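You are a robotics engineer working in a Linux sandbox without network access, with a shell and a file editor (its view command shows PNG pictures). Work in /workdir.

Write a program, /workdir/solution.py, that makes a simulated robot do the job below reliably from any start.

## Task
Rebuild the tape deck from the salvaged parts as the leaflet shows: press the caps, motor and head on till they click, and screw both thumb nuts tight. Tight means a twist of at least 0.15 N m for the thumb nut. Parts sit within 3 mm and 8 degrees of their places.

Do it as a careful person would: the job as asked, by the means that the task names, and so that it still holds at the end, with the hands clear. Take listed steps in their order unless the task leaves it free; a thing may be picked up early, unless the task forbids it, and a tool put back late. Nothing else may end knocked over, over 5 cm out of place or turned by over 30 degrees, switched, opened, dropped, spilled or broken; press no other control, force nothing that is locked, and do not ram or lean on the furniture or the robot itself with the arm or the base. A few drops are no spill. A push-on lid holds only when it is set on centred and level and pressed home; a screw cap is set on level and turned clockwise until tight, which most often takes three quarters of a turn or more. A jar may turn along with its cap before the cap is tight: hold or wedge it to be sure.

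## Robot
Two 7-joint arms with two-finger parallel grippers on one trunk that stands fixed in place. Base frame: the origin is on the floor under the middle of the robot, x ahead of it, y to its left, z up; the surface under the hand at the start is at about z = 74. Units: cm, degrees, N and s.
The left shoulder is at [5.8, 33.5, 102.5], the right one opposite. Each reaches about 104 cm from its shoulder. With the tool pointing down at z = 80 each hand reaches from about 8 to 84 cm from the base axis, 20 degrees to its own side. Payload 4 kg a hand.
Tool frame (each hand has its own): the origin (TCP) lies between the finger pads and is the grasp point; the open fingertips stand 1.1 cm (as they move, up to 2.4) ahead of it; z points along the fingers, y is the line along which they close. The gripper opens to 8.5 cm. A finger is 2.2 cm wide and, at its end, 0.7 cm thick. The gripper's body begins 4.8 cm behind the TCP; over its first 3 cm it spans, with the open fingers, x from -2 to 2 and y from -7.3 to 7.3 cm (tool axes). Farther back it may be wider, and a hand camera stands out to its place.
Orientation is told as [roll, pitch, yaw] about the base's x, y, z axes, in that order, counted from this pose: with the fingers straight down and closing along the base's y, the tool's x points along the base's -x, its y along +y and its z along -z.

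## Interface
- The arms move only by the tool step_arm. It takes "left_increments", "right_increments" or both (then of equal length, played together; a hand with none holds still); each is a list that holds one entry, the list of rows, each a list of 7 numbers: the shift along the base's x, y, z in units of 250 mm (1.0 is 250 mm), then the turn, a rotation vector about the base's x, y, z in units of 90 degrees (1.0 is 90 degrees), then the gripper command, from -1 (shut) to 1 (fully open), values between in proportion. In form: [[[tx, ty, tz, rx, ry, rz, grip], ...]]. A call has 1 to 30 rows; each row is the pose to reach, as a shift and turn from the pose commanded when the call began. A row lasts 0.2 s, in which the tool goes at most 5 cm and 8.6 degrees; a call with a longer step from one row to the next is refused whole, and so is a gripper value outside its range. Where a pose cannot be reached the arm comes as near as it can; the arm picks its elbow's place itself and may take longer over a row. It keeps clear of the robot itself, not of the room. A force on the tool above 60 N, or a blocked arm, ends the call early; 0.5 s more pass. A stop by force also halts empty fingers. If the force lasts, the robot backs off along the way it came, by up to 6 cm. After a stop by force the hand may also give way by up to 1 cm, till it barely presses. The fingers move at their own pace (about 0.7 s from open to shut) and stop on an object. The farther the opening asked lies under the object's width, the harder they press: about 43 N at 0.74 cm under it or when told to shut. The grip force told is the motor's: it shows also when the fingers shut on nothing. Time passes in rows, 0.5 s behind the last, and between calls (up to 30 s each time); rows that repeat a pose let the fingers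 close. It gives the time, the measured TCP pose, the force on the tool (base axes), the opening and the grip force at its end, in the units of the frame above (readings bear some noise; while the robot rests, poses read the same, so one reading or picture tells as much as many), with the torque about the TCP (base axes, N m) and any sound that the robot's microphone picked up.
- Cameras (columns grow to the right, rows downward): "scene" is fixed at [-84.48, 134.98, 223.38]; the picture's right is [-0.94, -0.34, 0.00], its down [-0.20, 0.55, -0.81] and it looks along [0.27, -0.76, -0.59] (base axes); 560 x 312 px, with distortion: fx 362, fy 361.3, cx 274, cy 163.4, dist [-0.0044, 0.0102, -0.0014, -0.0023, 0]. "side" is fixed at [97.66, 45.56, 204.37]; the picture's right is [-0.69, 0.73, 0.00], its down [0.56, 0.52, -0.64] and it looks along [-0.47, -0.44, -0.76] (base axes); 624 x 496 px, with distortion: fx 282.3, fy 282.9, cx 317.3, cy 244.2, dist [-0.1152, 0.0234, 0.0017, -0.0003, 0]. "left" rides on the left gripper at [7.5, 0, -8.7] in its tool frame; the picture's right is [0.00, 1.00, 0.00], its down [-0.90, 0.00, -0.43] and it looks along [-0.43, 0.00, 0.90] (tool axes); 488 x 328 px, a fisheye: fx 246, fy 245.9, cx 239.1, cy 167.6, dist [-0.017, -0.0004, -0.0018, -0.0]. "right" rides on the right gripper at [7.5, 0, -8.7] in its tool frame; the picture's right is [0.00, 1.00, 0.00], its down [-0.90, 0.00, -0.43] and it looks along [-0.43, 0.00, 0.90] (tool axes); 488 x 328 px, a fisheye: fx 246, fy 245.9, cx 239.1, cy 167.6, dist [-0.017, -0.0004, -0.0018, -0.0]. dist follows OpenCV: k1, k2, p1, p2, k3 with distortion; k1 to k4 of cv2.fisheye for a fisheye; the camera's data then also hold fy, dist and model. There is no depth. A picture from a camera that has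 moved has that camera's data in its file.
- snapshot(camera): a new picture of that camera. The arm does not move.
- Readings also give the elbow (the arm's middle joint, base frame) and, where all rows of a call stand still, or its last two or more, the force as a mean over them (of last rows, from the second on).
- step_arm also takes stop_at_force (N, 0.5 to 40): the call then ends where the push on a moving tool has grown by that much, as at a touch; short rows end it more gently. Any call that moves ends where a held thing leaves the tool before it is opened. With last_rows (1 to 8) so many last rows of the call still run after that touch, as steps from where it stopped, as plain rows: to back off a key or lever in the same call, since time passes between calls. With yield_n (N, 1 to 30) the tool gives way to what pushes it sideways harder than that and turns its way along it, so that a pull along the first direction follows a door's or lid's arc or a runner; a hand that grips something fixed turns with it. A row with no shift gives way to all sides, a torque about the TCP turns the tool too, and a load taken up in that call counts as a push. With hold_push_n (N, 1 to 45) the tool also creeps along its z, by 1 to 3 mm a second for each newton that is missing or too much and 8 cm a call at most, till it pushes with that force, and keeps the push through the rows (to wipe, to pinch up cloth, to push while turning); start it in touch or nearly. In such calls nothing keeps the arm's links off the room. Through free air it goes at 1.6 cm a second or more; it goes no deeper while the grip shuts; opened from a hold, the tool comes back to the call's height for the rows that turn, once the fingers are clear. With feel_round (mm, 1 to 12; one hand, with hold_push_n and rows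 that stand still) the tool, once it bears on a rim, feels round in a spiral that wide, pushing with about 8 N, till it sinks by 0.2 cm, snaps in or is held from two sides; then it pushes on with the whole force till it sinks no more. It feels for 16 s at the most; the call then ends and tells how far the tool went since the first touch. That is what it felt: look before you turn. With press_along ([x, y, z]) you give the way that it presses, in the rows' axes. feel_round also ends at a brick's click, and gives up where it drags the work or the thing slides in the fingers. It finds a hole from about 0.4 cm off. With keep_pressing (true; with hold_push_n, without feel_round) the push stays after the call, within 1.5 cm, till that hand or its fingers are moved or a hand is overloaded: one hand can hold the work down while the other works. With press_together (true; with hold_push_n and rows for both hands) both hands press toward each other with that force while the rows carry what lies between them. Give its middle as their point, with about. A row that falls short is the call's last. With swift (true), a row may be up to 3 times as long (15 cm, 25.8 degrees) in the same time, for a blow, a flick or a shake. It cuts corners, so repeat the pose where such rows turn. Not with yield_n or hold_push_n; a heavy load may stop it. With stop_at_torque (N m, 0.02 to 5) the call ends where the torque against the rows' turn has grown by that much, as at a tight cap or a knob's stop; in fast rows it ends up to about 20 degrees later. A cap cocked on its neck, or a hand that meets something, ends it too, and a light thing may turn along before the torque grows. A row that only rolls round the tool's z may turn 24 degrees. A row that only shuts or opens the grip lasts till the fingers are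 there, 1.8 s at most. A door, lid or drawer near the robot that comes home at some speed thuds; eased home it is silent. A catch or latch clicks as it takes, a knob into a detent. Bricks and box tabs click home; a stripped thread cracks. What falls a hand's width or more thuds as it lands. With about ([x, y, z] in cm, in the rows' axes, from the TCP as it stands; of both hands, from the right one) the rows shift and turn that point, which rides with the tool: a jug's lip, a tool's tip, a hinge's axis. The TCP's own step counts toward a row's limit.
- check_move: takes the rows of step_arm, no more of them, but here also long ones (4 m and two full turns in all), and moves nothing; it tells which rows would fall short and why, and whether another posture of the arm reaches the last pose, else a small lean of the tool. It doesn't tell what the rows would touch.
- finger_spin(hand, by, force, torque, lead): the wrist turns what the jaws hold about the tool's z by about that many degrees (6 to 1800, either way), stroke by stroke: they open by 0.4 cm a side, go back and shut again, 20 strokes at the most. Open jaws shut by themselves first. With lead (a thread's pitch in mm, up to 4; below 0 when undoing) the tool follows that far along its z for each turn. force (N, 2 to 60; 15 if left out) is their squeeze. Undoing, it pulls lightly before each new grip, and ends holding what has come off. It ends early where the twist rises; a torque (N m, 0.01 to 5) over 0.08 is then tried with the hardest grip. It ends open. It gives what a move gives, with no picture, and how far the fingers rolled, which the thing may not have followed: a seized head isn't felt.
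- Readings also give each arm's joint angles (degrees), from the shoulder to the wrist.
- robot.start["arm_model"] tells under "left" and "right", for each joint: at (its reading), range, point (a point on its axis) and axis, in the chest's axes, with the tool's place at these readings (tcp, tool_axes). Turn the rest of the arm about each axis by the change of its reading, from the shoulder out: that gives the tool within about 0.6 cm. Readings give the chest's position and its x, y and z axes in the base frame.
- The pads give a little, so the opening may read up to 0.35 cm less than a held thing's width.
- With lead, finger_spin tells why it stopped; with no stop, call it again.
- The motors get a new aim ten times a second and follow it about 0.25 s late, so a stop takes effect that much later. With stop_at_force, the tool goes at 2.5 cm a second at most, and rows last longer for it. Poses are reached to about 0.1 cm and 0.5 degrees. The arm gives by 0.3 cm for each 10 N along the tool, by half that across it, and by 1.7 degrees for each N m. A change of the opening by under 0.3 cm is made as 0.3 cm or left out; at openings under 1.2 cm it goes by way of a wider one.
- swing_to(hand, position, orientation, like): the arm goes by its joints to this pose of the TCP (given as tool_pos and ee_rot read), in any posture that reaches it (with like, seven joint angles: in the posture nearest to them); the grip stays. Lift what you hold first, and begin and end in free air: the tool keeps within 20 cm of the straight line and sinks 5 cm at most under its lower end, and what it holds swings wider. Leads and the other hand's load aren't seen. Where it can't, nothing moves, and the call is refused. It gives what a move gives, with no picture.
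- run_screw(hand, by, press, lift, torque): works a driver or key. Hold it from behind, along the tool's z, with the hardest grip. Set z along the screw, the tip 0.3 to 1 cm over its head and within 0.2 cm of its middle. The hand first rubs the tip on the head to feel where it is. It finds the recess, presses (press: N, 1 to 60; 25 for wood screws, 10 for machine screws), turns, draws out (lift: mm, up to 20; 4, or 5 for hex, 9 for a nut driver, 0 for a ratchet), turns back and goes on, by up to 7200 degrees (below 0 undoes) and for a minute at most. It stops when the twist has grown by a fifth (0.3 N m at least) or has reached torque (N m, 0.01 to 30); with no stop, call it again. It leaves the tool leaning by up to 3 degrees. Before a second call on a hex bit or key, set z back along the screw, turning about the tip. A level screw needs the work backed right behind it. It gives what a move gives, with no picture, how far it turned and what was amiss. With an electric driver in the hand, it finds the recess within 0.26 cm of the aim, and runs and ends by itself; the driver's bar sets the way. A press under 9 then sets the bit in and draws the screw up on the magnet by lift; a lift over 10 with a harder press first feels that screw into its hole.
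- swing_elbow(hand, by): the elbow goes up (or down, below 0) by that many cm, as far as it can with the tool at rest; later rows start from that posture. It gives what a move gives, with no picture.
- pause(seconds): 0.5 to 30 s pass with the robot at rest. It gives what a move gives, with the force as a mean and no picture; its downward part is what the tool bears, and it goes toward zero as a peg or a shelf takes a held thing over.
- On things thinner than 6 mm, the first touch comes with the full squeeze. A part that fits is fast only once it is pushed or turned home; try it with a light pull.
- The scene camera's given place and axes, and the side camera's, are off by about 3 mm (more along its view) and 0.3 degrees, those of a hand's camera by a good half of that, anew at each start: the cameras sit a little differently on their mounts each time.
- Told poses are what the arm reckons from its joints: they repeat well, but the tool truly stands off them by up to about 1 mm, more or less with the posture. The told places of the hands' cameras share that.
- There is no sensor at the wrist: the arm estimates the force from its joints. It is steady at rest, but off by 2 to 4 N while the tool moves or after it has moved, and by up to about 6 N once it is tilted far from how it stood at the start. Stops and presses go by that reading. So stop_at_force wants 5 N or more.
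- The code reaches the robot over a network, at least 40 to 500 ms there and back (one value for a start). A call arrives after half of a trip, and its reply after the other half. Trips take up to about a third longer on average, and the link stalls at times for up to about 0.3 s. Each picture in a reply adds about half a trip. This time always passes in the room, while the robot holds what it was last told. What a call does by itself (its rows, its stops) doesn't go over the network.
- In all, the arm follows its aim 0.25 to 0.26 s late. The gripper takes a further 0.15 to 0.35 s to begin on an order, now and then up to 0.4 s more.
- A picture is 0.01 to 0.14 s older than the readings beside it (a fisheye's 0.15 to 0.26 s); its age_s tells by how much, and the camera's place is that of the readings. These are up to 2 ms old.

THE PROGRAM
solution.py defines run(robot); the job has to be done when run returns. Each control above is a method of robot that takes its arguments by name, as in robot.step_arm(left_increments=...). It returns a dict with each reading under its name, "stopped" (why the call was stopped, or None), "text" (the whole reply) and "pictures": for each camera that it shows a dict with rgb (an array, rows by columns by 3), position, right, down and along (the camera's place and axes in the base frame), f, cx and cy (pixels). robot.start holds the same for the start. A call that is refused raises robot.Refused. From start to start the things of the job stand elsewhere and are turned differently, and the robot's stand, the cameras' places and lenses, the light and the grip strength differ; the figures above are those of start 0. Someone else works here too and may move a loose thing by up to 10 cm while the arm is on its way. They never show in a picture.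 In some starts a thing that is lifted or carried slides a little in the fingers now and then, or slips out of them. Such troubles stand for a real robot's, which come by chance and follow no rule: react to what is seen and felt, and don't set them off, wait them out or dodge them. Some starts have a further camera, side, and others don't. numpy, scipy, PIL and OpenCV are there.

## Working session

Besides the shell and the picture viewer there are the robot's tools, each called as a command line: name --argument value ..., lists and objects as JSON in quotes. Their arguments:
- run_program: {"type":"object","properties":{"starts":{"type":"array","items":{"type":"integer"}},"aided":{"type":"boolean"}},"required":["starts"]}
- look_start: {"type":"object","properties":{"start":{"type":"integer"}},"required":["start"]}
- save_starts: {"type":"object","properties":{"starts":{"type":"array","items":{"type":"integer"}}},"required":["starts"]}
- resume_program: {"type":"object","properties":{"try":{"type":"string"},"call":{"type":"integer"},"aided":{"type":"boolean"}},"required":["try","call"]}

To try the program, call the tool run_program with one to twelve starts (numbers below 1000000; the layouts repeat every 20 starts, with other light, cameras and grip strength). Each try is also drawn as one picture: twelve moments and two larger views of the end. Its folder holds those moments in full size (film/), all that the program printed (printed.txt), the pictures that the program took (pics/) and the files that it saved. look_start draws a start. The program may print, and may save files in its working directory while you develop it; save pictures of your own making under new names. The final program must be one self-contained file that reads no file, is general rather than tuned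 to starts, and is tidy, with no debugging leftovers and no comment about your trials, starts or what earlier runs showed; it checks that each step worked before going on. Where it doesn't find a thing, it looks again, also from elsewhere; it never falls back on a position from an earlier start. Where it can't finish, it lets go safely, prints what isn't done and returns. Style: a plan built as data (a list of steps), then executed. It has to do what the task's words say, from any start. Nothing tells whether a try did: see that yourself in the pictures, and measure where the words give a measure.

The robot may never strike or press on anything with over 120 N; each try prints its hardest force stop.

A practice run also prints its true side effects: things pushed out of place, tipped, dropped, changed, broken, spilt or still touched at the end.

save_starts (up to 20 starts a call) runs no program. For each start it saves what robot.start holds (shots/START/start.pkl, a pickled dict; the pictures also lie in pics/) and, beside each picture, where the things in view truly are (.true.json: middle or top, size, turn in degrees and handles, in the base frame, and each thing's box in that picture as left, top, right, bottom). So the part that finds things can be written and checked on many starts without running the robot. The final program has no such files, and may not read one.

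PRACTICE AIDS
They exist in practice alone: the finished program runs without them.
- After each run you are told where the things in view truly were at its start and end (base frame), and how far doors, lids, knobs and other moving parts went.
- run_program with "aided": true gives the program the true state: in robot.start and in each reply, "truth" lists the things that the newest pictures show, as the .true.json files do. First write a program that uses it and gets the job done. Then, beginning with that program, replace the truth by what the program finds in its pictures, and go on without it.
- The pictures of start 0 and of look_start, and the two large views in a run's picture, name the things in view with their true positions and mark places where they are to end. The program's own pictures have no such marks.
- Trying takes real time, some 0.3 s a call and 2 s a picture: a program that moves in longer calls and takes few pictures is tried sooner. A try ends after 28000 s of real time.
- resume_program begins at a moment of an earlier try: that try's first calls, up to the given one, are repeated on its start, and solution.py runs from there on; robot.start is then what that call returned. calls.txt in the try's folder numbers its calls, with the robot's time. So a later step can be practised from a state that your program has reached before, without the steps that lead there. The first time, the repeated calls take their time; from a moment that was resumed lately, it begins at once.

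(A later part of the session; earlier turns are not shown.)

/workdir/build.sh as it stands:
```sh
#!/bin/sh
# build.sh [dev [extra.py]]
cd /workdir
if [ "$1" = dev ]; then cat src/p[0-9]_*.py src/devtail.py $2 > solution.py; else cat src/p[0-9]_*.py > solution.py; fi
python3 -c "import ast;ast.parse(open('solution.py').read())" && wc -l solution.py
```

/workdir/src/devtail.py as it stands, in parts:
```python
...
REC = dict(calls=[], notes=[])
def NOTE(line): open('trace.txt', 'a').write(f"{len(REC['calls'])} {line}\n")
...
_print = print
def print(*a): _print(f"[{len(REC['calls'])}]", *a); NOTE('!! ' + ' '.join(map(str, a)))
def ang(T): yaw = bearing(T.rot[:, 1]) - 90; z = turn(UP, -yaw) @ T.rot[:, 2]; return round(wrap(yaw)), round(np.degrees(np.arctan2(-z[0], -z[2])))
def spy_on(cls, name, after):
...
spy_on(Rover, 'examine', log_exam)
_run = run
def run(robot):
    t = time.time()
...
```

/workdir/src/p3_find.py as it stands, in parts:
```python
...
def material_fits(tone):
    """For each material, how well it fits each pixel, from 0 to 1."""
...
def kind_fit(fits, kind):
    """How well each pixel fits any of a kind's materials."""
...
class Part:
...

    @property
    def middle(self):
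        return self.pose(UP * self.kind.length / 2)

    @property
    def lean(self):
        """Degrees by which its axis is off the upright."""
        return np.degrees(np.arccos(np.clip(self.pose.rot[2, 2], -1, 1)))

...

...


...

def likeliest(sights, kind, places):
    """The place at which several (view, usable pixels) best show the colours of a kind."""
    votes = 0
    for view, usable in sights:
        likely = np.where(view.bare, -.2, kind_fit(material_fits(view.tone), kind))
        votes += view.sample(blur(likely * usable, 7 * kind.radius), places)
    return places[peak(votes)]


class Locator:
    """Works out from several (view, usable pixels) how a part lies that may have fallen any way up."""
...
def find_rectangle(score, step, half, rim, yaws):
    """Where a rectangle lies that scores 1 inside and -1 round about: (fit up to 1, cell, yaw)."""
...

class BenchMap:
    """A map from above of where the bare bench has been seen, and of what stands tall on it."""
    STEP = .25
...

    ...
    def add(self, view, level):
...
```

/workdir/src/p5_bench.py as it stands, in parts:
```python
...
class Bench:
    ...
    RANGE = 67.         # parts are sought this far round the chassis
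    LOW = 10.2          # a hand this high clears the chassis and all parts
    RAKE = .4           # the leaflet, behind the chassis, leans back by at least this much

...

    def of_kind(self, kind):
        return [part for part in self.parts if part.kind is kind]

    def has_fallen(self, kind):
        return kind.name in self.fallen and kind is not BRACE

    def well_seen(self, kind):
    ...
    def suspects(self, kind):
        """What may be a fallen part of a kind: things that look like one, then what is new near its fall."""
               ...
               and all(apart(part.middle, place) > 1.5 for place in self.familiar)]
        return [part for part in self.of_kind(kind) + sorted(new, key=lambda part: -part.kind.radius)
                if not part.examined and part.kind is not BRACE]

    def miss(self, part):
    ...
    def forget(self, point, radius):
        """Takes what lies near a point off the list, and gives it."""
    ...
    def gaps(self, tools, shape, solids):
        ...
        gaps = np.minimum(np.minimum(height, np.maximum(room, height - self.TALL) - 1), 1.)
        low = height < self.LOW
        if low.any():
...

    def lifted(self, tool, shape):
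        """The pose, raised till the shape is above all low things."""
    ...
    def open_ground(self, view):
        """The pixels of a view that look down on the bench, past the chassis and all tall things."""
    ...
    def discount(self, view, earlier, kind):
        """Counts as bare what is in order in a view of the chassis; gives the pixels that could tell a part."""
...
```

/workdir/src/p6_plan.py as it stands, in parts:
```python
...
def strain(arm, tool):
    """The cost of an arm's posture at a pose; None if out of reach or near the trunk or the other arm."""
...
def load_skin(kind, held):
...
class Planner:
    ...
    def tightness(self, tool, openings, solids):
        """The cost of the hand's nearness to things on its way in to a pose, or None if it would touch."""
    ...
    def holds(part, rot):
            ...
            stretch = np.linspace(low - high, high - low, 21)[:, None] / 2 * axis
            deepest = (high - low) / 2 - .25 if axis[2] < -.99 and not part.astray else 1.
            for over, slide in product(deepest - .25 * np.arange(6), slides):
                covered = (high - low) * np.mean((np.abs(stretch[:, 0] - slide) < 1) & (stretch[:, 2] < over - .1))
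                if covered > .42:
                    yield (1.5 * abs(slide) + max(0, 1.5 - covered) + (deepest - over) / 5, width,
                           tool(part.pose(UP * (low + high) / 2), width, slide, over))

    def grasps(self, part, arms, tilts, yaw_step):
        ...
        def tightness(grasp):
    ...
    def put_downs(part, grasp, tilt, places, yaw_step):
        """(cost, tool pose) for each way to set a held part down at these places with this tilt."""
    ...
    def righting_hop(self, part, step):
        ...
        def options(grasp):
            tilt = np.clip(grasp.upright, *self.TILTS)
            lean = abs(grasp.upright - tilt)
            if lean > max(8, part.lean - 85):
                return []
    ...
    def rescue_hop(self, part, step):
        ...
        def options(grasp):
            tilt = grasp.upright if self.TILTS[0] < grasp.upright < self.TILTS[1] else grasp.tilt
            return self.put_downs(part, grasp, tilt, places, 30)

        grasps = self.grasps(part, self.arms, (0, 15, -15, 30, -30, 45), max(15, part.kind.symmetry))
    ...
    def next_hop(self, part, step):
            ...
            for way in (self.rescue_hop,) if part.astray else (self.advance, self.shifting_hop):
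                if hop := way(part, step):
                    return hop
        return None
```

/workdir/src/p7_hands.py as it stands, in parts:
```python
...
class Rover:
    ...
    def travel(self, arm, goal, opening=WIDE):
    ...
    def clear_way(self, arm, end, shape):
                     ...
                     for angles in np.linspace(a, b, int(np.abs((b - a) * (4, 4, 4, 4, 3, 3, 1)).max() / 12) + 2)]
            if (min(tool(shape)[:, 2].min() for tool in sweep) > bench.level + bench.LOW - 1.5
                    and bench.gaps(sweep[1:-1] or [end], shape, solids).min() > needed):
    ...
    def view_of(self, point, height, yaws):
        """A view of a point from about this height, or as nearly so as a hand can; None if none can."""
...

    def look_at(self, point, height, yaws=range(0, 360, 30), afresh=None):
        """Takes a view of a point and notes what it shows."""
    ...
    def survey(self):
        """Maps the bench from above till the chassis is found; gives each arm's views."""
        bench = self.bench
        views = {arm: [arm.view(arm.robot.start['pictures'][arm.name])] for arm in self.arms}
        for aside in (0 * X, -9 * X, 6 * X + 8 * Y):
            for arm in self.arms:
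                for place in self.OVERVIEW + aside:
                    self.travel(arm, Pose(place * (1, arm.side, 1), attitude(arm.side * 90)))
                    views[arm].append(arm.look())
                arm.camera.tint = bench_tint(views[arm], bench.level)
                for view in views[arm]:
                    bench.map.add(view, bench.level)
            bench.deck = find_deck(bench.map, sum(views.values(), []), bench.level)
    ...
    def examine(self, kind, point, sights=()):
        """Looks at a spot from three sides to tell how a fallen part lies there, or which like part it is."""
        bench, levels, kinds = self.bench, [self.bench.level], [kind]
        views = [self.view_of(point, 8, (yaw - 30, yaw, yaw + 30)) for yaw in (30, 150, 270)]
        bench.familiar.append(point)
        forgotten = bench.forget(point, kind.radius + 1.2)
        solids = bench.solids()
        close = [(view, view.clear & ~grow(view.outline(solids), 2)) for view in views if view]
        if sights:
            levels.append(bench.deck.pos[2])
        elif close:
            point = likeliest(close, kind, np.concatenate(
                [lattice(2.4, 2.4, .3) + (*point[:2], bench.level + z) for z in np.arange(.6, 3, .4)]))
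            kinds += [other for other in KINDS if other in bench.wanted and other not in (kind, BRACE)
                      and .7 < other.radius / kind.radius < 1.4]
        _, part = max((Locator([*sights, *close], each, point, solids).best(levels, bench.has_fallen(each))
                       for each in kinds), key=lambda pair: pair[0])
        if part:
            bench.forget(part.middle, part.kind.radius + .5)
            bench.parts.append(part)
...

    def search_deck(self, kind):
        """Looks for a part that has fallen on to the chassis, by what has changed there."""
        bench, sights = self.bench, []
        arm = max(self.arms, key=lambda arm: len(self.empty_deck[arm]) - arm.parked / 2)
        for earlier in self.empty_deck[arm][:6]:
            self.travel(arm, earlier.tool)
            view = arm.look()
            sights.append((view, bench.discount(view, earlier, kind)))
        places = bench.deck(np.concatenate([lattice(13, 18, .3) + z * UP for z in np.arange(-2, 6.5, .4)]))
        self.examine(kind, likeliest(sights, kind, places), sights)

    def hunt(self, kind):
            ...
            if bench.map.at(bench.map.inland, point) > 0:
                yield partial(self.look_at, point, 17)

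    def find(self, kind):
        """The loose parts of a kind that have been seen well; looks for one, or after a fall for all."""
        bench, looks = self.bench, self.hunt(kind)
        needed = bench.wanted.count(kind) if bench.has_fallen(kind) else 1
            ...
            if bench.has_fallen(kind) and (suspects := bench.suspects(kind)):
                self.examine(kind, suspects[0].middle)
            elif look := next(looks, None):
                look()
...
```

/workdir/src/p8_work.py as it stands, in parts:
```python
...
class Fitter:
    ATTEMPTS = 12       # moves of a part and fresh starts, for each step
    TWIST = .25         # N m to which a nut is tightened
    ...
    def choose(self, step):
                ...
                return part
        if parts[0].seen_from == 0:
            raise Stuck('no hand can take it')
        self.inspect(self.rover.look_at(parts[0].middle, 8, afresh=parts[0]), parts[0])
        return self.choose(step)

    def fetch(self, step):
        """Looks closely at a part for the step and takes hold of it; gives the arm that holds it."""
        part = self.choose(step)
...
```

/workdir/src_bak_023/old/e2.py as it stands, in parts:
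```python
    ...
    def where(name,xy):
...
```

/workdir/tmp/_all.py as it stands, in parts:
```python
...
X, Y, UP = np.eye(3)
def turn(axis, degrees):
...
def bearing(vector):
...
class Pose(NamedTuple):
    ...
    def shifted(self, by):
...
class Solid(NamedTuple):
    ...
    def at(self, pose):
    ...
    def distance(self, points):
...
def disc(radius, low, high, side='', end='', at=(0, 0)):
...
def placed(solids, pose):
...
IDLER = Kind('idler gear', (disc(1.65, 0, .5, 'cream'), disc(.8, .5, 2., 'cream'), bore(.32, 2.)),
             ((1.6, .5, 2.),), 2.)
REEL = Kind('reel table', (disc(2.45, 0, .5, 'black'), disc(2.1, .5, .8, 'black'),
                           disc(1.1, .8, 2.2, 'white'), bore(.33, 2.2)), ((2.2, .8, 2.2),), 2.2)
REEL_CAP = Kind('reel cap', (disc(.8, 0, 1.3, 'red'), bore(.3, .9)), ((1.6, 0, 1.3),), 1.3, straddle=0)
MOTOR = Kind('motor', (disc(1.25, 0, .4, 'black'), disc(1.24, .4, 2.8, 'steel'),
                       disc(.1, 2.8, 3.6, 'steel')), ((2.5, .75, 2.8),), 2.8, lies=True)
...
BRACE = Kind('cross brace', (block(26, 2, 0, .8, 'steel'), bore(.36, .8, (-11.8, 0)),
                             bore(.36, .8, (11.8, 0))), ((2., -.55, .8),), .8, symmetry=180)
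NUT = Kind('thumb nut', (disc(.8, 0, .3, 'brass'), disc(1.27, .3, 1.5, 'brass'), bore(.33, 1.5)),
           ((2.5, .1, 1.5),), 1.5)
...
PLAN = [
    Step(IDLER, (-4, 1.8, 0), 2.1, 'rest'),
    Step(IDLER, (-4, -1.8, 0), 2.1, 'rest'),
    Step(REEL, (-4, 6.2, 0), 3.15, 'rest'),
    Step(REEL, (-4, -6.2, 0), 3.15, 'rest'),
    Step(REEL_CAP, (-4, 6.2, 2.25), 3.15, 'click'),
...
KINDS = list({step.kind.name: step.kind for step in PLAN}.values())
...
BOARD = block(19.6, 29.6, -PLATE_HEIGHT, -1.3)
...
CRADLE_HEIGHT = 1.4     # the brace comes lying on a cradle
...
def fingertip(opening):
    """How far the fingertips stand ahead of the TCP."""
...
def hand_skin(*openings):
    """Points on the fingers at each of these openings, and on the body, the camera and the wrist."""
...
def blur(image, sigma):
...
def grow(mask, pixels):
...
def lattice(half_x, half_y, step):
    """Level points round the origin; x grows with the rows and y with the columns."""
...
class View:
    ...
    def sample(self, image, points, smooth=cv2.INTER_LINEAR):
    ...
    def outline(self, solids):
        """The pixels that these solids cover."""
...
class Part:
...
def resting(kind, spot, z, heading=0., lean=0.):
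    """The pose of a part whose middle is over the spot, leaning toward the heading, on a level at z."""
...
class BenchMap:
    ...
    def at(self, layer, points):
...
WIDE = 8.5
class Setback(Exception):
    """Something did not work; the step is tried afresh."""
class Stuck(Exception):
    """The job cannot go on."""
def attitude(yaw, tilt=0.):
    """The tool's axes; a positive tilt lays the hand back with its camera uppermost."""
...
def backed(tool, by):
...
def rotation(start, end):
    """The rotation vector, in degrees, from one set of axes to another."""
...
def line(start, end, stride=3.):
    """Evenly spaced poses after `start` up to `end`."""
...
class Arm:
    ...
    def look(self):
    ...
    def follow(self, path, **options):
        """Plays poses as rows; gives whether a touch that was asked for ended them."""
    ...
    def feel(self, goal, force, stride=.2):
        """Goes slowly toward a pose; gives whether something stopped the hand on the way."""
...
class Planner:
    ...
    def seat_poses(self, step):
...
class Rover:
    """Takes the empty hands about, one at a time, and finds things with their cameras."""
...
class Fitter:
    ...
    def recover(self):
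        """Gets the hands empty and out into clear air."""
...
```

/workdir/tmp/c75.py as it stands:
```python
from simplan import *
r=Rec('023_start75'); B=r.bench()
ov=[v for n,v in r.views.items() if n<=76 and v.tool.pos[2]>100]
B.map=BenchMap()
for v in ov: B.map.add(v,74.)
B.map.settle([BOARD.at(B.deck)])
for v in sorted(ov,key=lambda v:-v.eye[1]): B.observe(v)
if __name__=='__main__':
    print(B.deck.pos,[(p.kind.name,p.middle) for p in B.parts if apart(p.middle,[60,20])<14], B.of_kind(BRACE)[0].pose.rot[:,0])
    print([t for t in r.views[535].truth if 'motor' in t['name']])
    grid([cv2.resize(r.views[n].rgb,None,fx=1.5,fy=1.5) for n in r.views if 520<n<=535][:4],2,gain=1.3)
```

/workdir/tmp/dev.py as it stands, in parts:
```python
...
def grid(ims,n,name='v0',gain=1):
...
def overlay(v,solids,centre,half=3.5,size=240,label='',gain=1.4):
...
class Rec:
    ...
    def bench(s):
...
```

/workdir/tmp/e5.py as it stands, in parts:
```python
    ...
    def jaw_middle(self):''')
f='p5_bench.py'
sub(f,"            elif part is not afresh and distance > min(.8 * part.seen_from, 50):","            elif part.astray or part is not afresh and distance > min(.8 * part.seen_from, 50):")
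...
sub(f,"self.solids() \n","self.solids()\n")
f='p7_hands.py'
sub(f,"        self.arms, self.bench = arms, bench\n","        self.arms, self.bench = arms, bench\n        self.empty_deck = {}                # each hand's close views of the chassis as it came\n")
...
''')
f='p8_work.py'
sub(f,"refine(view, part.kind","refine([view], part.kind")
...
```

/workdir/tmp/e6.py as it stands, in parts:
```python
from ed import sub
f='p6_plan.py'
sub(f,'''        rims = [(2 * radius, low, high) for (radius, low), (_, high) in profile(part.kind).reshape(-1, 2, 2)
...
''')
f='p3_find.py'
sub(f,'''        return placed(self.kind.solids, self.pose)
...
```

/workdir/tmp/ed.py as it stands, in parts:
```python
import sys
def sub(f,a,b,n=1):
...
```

View /workdir/tmp/v0.png

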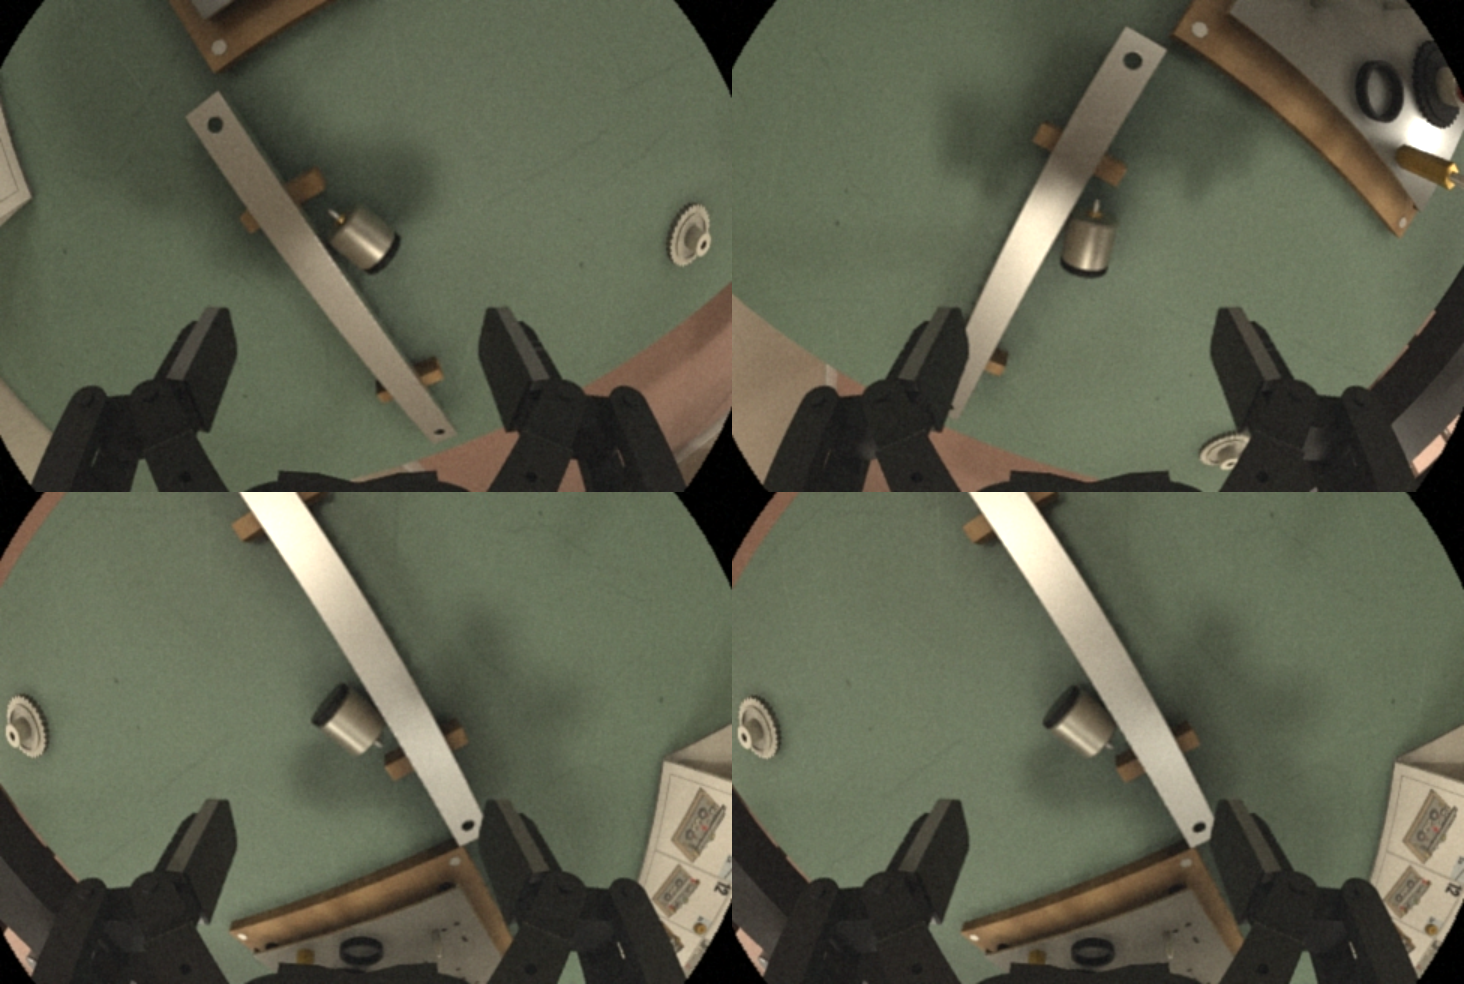

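```bash
cd /workdir/tmp && cat > c69.py <<'EOF'
from dev import *
r=Rec('023_start69'); B=r.bench()
P=Part(MOTOR,resting(MOTOR,[72.54,10.54],74.))
vs=[n for n in r.views if 566<n<=586]; print(vs, B.map.at(B.map.room,P.middle),B.map.at(B.map.inland,P.middle),B.map.at(B.map.room,[73.2,13.1,0]),B.map.at(B.map.inland,[73.2,13.1,0]))
grid([overlay(r.views[n],P.solids,P.middle,7,260,str(n)) for n in vs],5)
EOF
python3 c69.py
```

```text
[568, 571, 576, 581, 586] 0.0 0.0 0.0 0.0
```

View /workdir/tmp/v0.png

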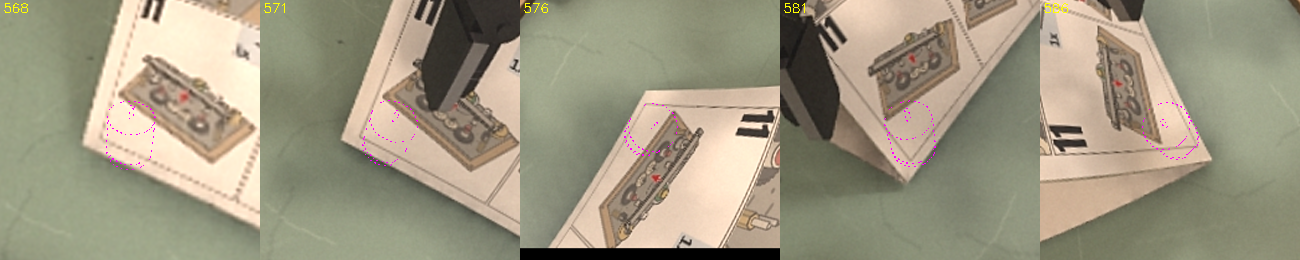

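```bash
cd /workdir && ls runs | sed 's/_start.*//' | sort | uniq -c | tr '\n' ' '; echo; for r in 012 013 014 015 016 017 018 019 020 021 022 023; do cat runs/${r}_*/printed.txt runs/${r}_*/trace.txt 2>/dev/null | grep -E 'slipped|shifted in|left the tool' | grep -v '#' | sed -E 's/^\[?[0-9]+\]? *(!! )?//' | cut -c1-48 | sort | uniq -c | sed "s/^/$r/"; done
```

```text
      1 002       1 003       1 004       1 005       1 006       2 007       4 008       1 009       1 010       1 011       1 012       6 013       1 014       4 015       9 016       6 017      12 018       6 019      12 020       1 021      10 022       8 023 
017      2 left hand: it slipped out of the fingers
017      2 reel table: it slipped out of the fingers
017      8 right hand: it slipped out of the fingers
017      6 thumb nut: it slipped out of the fingers
017      2 upper drum: stopped in row 4 (right hand): the h
018      2 left hand: stopped in row 3 (left hand): the hel
018      6 lower drum: it slipped out of the fingers
018      2 motor: it slipped out of the fingers
018      2 right hand: it slipped out of the fingers
018      2 thumb nut: it slipped out of the fingers
018      2 upper drum: stopped in row 11 (right hand): the 
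020      2 cam gear: it slipped out of the fingers
020      1 flywheel: stopped in row 3 (right hand): the hel
020      1 idler gear: it slipped out of the fingers
020      1 lower drum: it slipped out of the fingers
020      2 right hand: it slipped out of the fingers
020      4 thumb nut: it slipped out of the fingers
020      1 upper drum: stopped in row 2 (right hand): the h
022      2 motor: it has shifted in the fingers
022      2 motor: it slipped out of the fingers
022      2 reel table: it slipped out of the fingers
022      2 right hand: it slipped out of the fingers
022      1 skip flywheel stopped in row 5 (right hand): the
023      1 audio head: it slipped out of the fingers
023      1 cam gear: it slipped out of the fingers
023      1 drum cap: it slipped out of the fingers
023      1 guide roller: it slipped out of the fingers
023      2 idler gear: it slipped out of the fingers
023      1 lower drum: stopped in row 2 (right hand): the h
023      1 lower drum: stopped in row 3 (right hand): the h
023      1 motor: it slipped out of the fingers
023      2 right hand: it slipped out of the fingers
023      2 thumb nut: it slipped out of the fingers
023      1 upper drum: it slipped out of the fingers
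023      1 upper drum: stopped in row 4 (right hand): the h
```

```bash
cd /workdir/tmp && cat > edit24.py <<'EOF'
from ed import sub
# --- finding
sub('p3_find.py','''def likeliest(sights, kind, places):
    """The place at which several (view, usable pixels) best show the colours of a kind."""
    votes = 0
    for view, usable in sights:
''','''def likeliest(sights, kind, places, taken=()):
    """The place, off the taken solids, at which several (view, usable pixels) best show a kind's colours."""
    votes = -sum(99. * (solid.distance(places) < .4) for solid in taken)
    for view, usable in sights:
''')
sub('p3_find.py','''        votes += view.sample(blur(likely * usable, 7 * kind.radius), places)
''','''        votes = votes + view.sample(blur(likely * usable, 7 * kind.radius), places)
''')
sub('p3_find.py','''class BenchMap:
''','''def find_fallen_brace(sights, near):
    """The cross brace in several (view, usable pixels), at any height and slope over a level pose, or None."""
    step, best = .35, (.3, None)
    images = [np.dstack([np.where(view.bare, -1., kind_fit(material_fits(view.tone), BRACE)) * usable, usable])
              for view, usable in sights]
    for height, slope in product(BRACE.length + np.arange(0, 9, CRADLE_HEIGHT / 3), range(-30, 31, 3)):
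        plane = near @ Pose(height * UP, turn(Y, slope))
        points = plane(lattice(24, 17, step))
        if abs(plane.rot[2, 0]) * BRACE.solids[0].half[0] < height + 2:
            votes = sum(view.sample(image, points) for (view, _), image in zip(sights, images))
            fit, cell, yaw = find_rectangle(votes[..., 0] / (votes[..., 1] + .5), step, BRACE.solids[0].half[:2],
                                            1.3, range(-45, 46, 3) if slope else range(0, 180, 3))
            if fit > best[0]:
                best = (fit, Pose(points[cell], plane.rot @ turn(UP, yaw)) @ Pose(-BRACE.length * UP))
    return best[1] and Part(BRACE, best[1], 15, examined=True)


class BenchMap:
''')
# --- bench
sub('p5_bench.py','''        return kind.name in self.fallen and kind is not BRACE
''','''        return kind.name in self.fallen
''')
sub('p5_bench.py','''        return [part for part in self.of_kind(kind) + sorted(new, key=lambda part: -part.kind.radius)
                if not part.examined and part.kind is not BRACE]
''','''        new = sorted((part for part in new if BRACE not in (kind, part.kind)), key=lambda part: -part.kind.radius)
        return [part for part in self.of_kind(kind) + new if not part.examined]
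''')
sub('p5_bench.py','''    def of_kind(self, kind):
''','''    @property
    def low(self):
        """The height at which a hand clears the chassis and all parts, a fallen brace included."""
        return 14. if BRACE in self.wanted and self.has_fallen(BRACE) else 10.2

    def of_kind(self, kind):
''')
sub('p5_bench.py','''    LOW = 10.2          # a hand this high clears the chassis and all parts
''','')
sub('p5_bench.py','self.LOW','self.low',0)
sub('p7_hands.py','bench.LOW','bench.low',0)
sub('p8_work.py','bench.LOW','bench.low',0)
# --- planner
sub('p6_plan.py','''            for over, slide in product(deepest - .25 * np.arange(6), slides):
''','''            alongs = (0, -2, 2, -4, 4) if part.kind is BRACE and part.astray else (0,)
            for over, slide, along in product(deepest - .25 * np.arange(6), slides, alongs):
''')
sub('p6_plan.py','''                    yield (1.5 * abs(slide) + max(0, 1.5 - covered) + (deepest - over) / 5, width,
                           tool(part.pose(UP * (low + high) / 2), width, slide, over))
''','''                    yield (1.5 * abs(slide) + max(0, 1.5 - covered) + (deepest - over + abs(along)) / 5, width,
                           tool(part.pose([along, 0, (low + high) / 2]), width, slide, over))
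''')
sub('p6_plan.py','''                if hop := way(part, step):
                    return hop
        return None
''','''                if hop := way(part, step):
                    return hop
        return None

    def drag(self, part):
        """(arm, tool pose, shift) to draw a part into the open with the fingertips on its top, or None."""
        bench, skin, others = self.bench, load_skin(part.kind, part.pose), self.bench.solids(but=part)
        top = skin[skin[:, 2] > skin[:, 2].max() - .1].mean(0)

        def crowding(shift):
            path = skin + np.linspace(shift / 8, shift, 8)[:, None]
            gaps = np.min([solid.distance(path) for solid in others] + [bench.map.at(bench.map.inland, path)], -1)
            return np.exp(-1.5 * gaps).sum()

        shifts = sorted((3.2 * turn(UP, heading)[:, 0] for heading in range(0, 360, 15)), key=crowding)
        for shift, tilt, yaw, arm in product(shifts[:6], (0, 20), (0, 180, 90, 270), self.arms):
            rot = attitude(bearing(shift) + yaw, tilt)
            tool = backed(Pose(top - shift / 6, rot), fingertip(0))
            if all(strain(arm, pose) is not None and self.tightness(pose, (0, 0), others) is not None
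                   for pose in [tool, bench.lifted(tool, hand_skin(0))] + line(tool, tool.shifted(shift), .8)):
                return arm, tool, shift
        return None
''')
# --- rover
sub('p7_hands.py','''        bench, levels, kinds = self.bench, [self.bench.level], [kind]
        views = [self.view_of(point, 8, (yaw - 30, yaw, yaw + 30)) for yaw in (30, 150, 270)]
        bench.familiar.append(point)
        forgotten = bench.forget(point, kind.radius + 1.2)
        solids = bench.solids()
        close = [(view, view.clear & ~grow(view.outline(solids), 2)) for view in views if view]
        if sights:
            levels.append(bench.deck.pos[2])
        elif close:
            point = likeliest(close, kind, np.concatenate(
                [lattice(2.4, 2.4, .3) + (*point[:2], bench.level + z) for z in np.arange(.6, 3, .4)]))
            kinds += [other for other in KINDS if other in bench.wanted and other not in (kind, BRACE)
                      and .7 < other.radius / kind.radius < 1.4]
        _, part = max((Locator([*sights, *close], each, point, solids).best(levels, bench.has_fallen(each))
                       for each in kinds), key=lambda pair: pair[0])
        if part:
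''','''        bench, views = self.bench, self.views_round(point, 8)
        bench.familiar.append(point)
        forgotten = bench.forget(point, kind.radius + 1.2)
        solids, levels = bench.solids(), [bench.level] + [bench.deck.pos[2]] * bool(sights)
        close = [(view, view.clear & ~grow(view.outline(solids), 2)) for view in views]
        if close and not sights:
            point = likeliest(close, kind, np.concatenate(
                [lattice(2.4, 2.4, .3) + (*point[:2], bench.level + z) for z in np.arange(.6, 3, .4)]))
        kinds = [other for other in KINDS if other in bench.wanted and other is not BRACE
                 and (other is kind or any(old.kind is other for old in forgotten)
                      or not sights and .7 < other.radius / kind.radius < 1.4)]
        _, part = max((Locator([*sights, *close], each, point, solids).best(levels, bench.has_fallen(each))
                       for each in kinds), key=lambda pair: pair[0])
        if part and bench.map.at(bench.map.room, part.middle) > 0:
''')
sub('p7_hands.py','''    def look_at(self, point,''','''    def views_round(self, point, height):
        """Views of a point from as many of three sides as the hands can reach."""
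        views = [self.view_of(point, height, (yaw - 30, yaw, yaw + 30)) for yaw in (30, 150, 270)]
        return [view for view in views if view]

    def look_at(self, point,''')
sub('p7_hands.py','''    def search_deck(self, kind):
        """Looks for a part that has fallen on to the chassis, by what has changed there."""
        bench, sights = self.bench, []
        arm = max(self.arms, key=lambda arm: len(self.empty_deck[arm]) - arm.parked / 2)
        for earlier in self.empty_deck[arm][:6]:
            self.travel(arm, earlier.tool)
            view = arm.look()
            sights.append((view, bench.discount(view, earlier, kind)))
        places = bench.deck(np.concatenate([lattice(13, 18, .3) + z * UP for z in np.arange(-2, 6.5, .4)]))
        self.examine(kind, likeliest(sights, kind, places), sights)
''','''    def deck_sights(self, kind):
        """Takes the first views of the chassis again; gives each with its pixels that could tell a fallen part."""
        sights, arm = [], max(self.arms, key=lambda arm: len(self.empty_deck[arm]) - arm.parked / 2)
        for earlier in self.empty_deck[arm][:6]:
            self.travel(arm, earlier.tool)
            view = arm.look()
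            sights.append((view, self.bench.discount(view, earlier, kind)))
        return sights

    def search_deck(self, kind):
        """Looks for a part that has fallen on to the chassis, where it has not been sought yet."""
        bench, sights = self.bench, self.deck_sights(kind)
        places = bench.deck(np.concatenate([lattice(13, 18, .3) + z * UP for z in np.arange(-2, 6.5, .4)]))
        taken = [solid for solid in bench.fixed if solid.half[0] > .5]
        taken += [disc(1.2, -1, 1).at(Pose(point)) for point in bench.familiar]
        self.examine(kind, likeliest(sights, kind, places, taken), sights)

    def search_brace(self, point):
        """Works out how the fallen brace lies near a point, on the bench, its cradle or the chassis."""
        bench, spot = self.bench, np.array([*point[:2], self.bench.level])
        bench.parts = [part for part in bench.parts if part.kind is not BRACE]
        sights = [(view, bench.open_ground(view)) for view in self.views_round(spot, 18)]
        if BOARD.at(bench.deck).distance(spot) < 15:
            sights += [(view, usable & view.outline(bench.fixed)) for view, usable in self.deck_sights(BRACE)]
        if brace := sights and find_fallen_brace(sights, Pose(spot, bench.deck.rot @ turn(UP, 90))):
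            height = brace.pose.pos[2] - bench.level
            brace.astray = brace.lean > 1 or min(abs(height), abs(height - CRADLE_HEIGHT)) > .1
            bench.parts.append(brace)
''')
sub('p7_hands.py','''        bench = self.bench
        if kind.name in bench.lost:
            last = np.array([*bench.lost[kind.name][:2], bench.level])
            looks = [partial(self.look_at, last + 9 * aside, 17) for aside in (0 * X, Y, -Y, -X, X)]
            if bench.has_fallen(kind):
                near = BOARD.at(bench.deck).distance(last) < 5
                looks.insert(1 if near else 5, partial(self.search_deck, kind))
            yield from looks
''','''        bench = self.bench
        on_deck = partial(self.search_brace, bench.deck.pos) if kind is BRACE else partial(self.search_deck, kind)
        if kind.name in bench.lost:
            last = np.array([*bench.lost[kind.name][:2], bench.level])
            looks = [partial(self.look_at, last + 9 * aside, 17) for aside in (0 * X, Y, -Y, -X, X)]
            if bench.has_fallen(kind):
                looks.insert(1 if BOARD.at(bench.deck).distance(last) < 5 else 5, on_deck)
                looks = [partial(self.search_brace, last)] * (kind is BRACE) + looks + [on_deck]
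            yield from looks
''')
sub('p7_hands.py','''                yield partial(self.look_at, point, 17)

''','''                yield partial(self.look_at, point, 17)
        if bench.has_fallen(kind):
            yield on_deck

''')
sub('p7_hands.py','''                self.examine(kind, suspects[0].middle)
''','''                self.search_brace(suspects[0].middle) if kind is BRACE else self.examine(kind, suspects[0].middle)
''')
# --- fitter
sub('p8_work.py','ATTEMPTS = 12 ','ATTEMPTS = 20 ')
sub('p8_work.py','''        if parts[0].seen_from == 0:
            raise Stuck('no hand can take it')
''','''        if parts[0].seen_from == 0:
            self.draw_out(parts[0])
            raise Setback('no hand could take it where it lay')
''')
sub('p8_work.py','''    def fetch(self, step):
''','''    def draw_out(self, part):
        """Drags a hemmed-in part a little way into the open."""
        drag = self.planner.drag(part)
        if drag is None:
            raise Stuck('no hand can take it')
        arm, tool, shift = drag
        self.bench.fallen.add(part.kind.name)
        self.rover.travel(arm, backed(tool, 2), 0)
        arm.feel(backed(tool, -.8), 6)
        arm.follow(line(arm.tool, arm.tool.shifted(shift), .25), hold_push_n=6, stop_at_force=20)
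        part.pose = part.pose.shifted(shift / 2)
        self.bench.miss(part)

    def fetch(self, step):
''')
EOF
python3 edit24.py && cd .. && ./build.sh && cd tmp && cat >> c75.py <<'EOF'
EOF
cat > c75b.py <<'EOF'
from c75 import *
B.parts=[p for p in B.parts if p.kind not in (IDLER,REEL_CAP,MOTOR,REEL)]
best=Locator([(r.views[n],r.views[n].clear&~grow(r.views[n].outline(B.solids()),2)) for n in r.views if 520<n<=531],MOTOR,np.array([60.1,20.1,75.2]),B.solids()).best([74.],True)[1]
print(best.middle,best.lean,bearing(best.pose.rot[:,2])); B.parts.append(best)
arms=[FakeArm(a) for a in r.arms.values()]; P=Planner(arms,B)
print(P.next_hop(best,PLAN[6])); t=time.time(); a,tool,shift=P.drag(best); print(a.name,tool.pos,ang(tool),shift,time.time()-t)
best.pose=best.pose.shifted(shift/2); h=P.next_hop(best,PLAN[6]); print(h and ang(h.grasp.tool))
EOF
python3 c75b.py
```

```text
2122 solution.py
[60.17 20.14 75.25] 90.0 -71.55605224551975
None
left [60.49 20.58 78.86] (165, 0, 0) [-3.09  0.83  0.  ] 0.15944695472717285
(-162, 0, 0)
```

```bash
cd /workdir && cat > src/x_drop2.py <<'EOF'

# ---- dev: lets go of parts on their way (brace several times, others by obstacles) to practise the recovery
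_carry, _fit = Fitter.carry, Fitter.fit
STATE = dict(drop=0, n=0); SHARE, ON_DECK, BRACE_DROPS = .25, .4, 3
def carry(self, arm):
    if not (self.hop.final and STATE['drop']): return _carry(self, arm)
    STATE['drop'] -= 1; rng = STATE['rng']; a, b = self.hop.route; B = self.bench; kind = arm.load.kind; speed = 2
    arm.go(a)
    if kind is BRACE:
        way = (b.pos - a.pos) / np.linalg.norm(b.pos - a.pos); u = rng.uniform(.1, 1.05)
        end = Pose(a.pos + (b.pos - a.pos) * u, turn(rotation(a.rot, b.rot), min(u, 1)) @ a.rot)
    elif rng.random() < ON_DECK:
        arm.go(b); spot = B.deck([rng.uniform(-9, 8), rng.uniform(-14, 14), 0]); way = turn(UP, rng.uniform(0, 360))[:, 0]
        end = Pose(np.array([*spot[:2], max(b.pos[2], 85.5)]), b.rot)
    else:
        arm.go(b); speed = .3
        if arm.side > 0 and rng.random() < .5: spot = B.deck([9.5 - kind.radius - .2, rng.uniform(20, 38), 0]); way = X
        else: spot = B.deck([rng.uniform(-8, 6), arm.side * (14.8 + kind.radius + .2), 0]); way = -arm.side * Y
        rot = turn(b.rot[:, 1], -50 * (kind.length > kind.radius)) @ b.rot
        end = Pose(np.array([*spot[:2], 80.5]) - rot @ arm.load.middle, rot)
        try: arm.go(Pose(np.array([*end.pos[:2], 88.]), rot))
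        except Setback: end = arm.tool
        if B.gaps([end], hand_skin(0, WIDE), B.solids())[0] < .7: end = end.shifted(4 * UP)
    try: arm.go(end.shifted(-speed * way))
    except Setback: pass
    load, arm.load = arm.load, None; arm.asked = min(arm.opening + 2, WIDE)
    try: arm.follow(line(arm.tool, end.shifted(speed * way), speed / 2))
    except Setback: pass
    arm.follow([arm.tool] * 6)
    if load: arm.dropped = Part(load.kind, end @ load.pose)
    self.hop = None
    raise Setback('TEST')
def fit(self, step):
    rng = STATE.setdefault('rng', np.random.default_rng(int(abs(self.arms[0].robot.start['pictures']['left']['rgb'].sum()))))
    STATE['drop'] = BRACE_DROPS if step.kind is BRACE else int(rng.random() < SHARE)
    try: _fit(self, step)
    except Stuck as e:
        _print('SKIP', step.kind.name, e, len(REC['calls'])); NOTE(f'SKIP {step.kind.name} {e}'); self.recover(); self.bench.wanted.remove(step.kind)
        STATE['n'] += 1
        if STATE['n'] > 2 or step.kind is BRACE: raise
Fitter.carry, Fitter.fit = carry, fit
def print(*a):
    NOTE('!! ' + ' '.join(map(str, a)))
    if a[0].startswith(('Stopped', 'The', 'pics')): _print(*a)
EOF
python3 - <<'EOF'
s=open('/workdir/src/devtail.py').read()
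s=s.replace("_run = run\n","""def log_brace(r, t, R, point):
    T = {(tuple(x['centre']), x['yaw'], x['tilt']) for c in REC['calls'][-30:] for x in c[2].get('truth') or [] if 'brace' in x['name']}
    NOTE(f"   examine BRACE at {point}: {[f'{p.kind.name} {p.middle} lean {p.lean:.0f}' + '*' * bool(p.astray) + f' yaw {bearing(p.pose.rot[:, 0]):.0f}' for p in R.bench.of_kind(BRACE)]} truth {T} {t:.0f}s")
spy_on(Rover, 'search_brace', log_brace)
spy_on(Planner, 'drag', lambda d, t, P, part: NOTE(f"   drag {part.kind.name} {part.middle} " + (f'{d[0].name} {d[1].pos} {ang(d[1])} {d[2]}' if d else 'NONE')))
_run = run
""")
open('/workdir/src/devtail.py','w').write(s)
EOF
cat > tmp/simbrace.py <<'EOF'
from simplan import *
s=int(sys.argv[1]); r,B,T=world(s); rng=np.random.default_rng(s)
arms=[FakeArm(a) for a in r.arms.values()]; P=Planner(arms,B); Rv=Rover(arms,B)
for step in PLAN[:16]:
    B.wanted.remove(step.kind); B.fixed=placed(step.kind.solids,P.seat_poses(step)[0])+B.fixed
B.parts=[p for p in B.parts if p.kind in (BRACE,NUT)]; B.fallen.add(BRACE.name); part=B.of_kind(BRACE)[0]; step=PLAN[16]
for pos,yaw,slope in (((3,12,2.5),90,15),((-1,3,3.7),80,3),((7,22,-.8),95,6)):
    part.pose=B.deck@Pose(np.array(pos,float),turn(UP,yaw)@turn(Y,slope)); part.astray=True; t=time.time(); out=''
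    for _ in range(4):
        h=P.next_hop(part,step)
        if h is None: out+=' NONE'; break
        new=h.put@h.grasp.held; out+=f" {h.grasp.arm.name} {ang(h.grasp.tool)} {h.grasp.held.pos} -> {new.pos} yaw {bearing(new.rot[:,0]):.0f} lean {Part(BRACE,new).lean:.0f};"
        if h.final: break
        part.pose=resting(BRACE,new.pos,74.,bearing(new.rot[:,0])); part.astray=False
    print(s,out,f'{time.time()-t:.0f}s',flush=True)
EOF
cd tmp; (timeout 550 python3 simbrace.py 1 & timeout 550 python3 simbrace.py 8; wait)
```

```text
8  right (90, -30, 0) [-2.74  0.    4.32] -> [ 59.59 -47.56  77.37] yaw 90 lean 15; right (90, 0, 0) [0.   0.   2.61] -> [53.09 -4.96 80.6 ] yaw 90 lean 0; 1s
1  left (90, -30, 0) [-2.74  0.    4.32] -> [ 44.43 -24.9   77.39] yaw 0 lean 15; right (-180, 0, 0) [0.   0.   2.61] -> [43.03  5.1  80.62] yaw -90 lean 0; 1s
8  right (80, 0, 0) [ 0.01 -0.    1.78] -> [ 59.59 -47.46  74.88] yaw 80 lean 0; right (80, 0, 0) [0.   0.   2.61] -> [53.09 -4.96 80.6 ] yaw 90 lean 0; 0s
1  left (80, 0, 0) [ 0.01 -0.    1.78] -> [ 44.53 -24.9   74.9 ] yaw -10 lean 0; right (170, 0, 0) [0.   0.   2.61] -> [43.03  5.1  80.62] yaw -90 lean 0; 0s
8  right (95, -30, 0) [-1.54  0.    2.68] -> [ 59.59 -47.5   75.36] yaw 95 lean 6; right (95, 0, 0) [0.   0.   2.61] -> [53.09 -4.96 80.6 ] yaw 90 lean 0; 1s
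1  left (95, -30, 0) [-1.54  0.    2.68] -> [ 44.55 -24.86  75.38] yaw -115 lean 6; right (-115, 0, 0) [0.   0.   2.61] -> [43.03  5.1  80.62] yaw -90 lean 0; 2s
```

```bash
cd /workdir/tmp && python3 - <<'EOF'
from ed import sub
sub('p6_plan.py','''            deepest = (high - low) / 2 - .25 if axis[2] < -.99 and not part.astray else 1.
''','''            stands = part.kind is BRACE or axis[2] < -.99 and not part.astray
            deepest = (high - low) / 2 - .25 if stands else 1.
''')
EOF
(timeout 550 python3 simbrace.py 1 & timeout 550 python3 simbrace.py 8; wait); cd ..; ./build.sh dev src/x_drop2.py
```

```text
1  left (90, 0, 0) [1.96 0.   1.58] -> [ 44.53 -24.9   74.79] yaw 0 lean 0; right (-180, 0, 0) [0.   0.   2.61] -> [43.03  5.1  80.62] yaw -90 lean 0; 0s
8  right (-90, 0, 0) [-1.96  0.    1.58] -> [ 59.59 -47.46  74.77] yaw 90 lean 0; right (90, 0, 0) [0.   0.   2.61] -> [53.09 -4.96 80.6 ] yaw 90 lean 0; 1s
1  left (80, 0, 0) [ 0.01 -0.    2.11] -> [ 44.53 -24.9   74.58] yaw -10 lean 0; right (170, 0, 0) [0.   0.   2.61] -> [43.03  5.1  80.62] yaw -90 lean 0; 0s
8  right (80, 0, 0) [ 0.01 -0.    2.11] -> [ 59.59 -47.46  74.56] yaw 80 lean 0; right (80, 0, 0) [0.   0.   2.61] -> [53.09 -4.96 80.6 ] yaw 90 lean 0; 0s
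1  left (95, 0, 0) [0.01 0.   2.36] -> [ 44.53 -24.9   74.39] yaw -25 lean 0; right (155, 0, 0) [0.   0.   2.61] -> [43.03  5.1  80.62] yaw -90 lean 0; 1s
8  right (95, -30, 0) [-1.54  0.    3.26] -> [ 59.59 -47.5   75.36] yaw 95 lean 6; right (95, 0, 0) [0.   0.   2.61] -> [53.09 -4.96 80.6 ] yaw 90 lean 0; 1s
2228 solution.py
```

```bash
cd /workdir/tmp && python3 - <<'EOF'
from ed import sub
sub('p6_plan.py','''            tilt = grasp.upright if self.TILTS[0] < grasp.upright < self.TILTS[1] else grasp.tilt
            return self.put_downs(part, grasp, tilt, places, 30)
''','''            tilt = np.clip(grasp.upright, *self.TILTS)
            return self.put_downs(part, grasp, tilt if abs(tilt - grasp.upright) < 12 else grasp.tilt, places, 30)
''')
EOF
cd ..; ./build.sh dev src/x_drop2.py; cp -r src src_bak_024
```

```text
2228 solution.py
```

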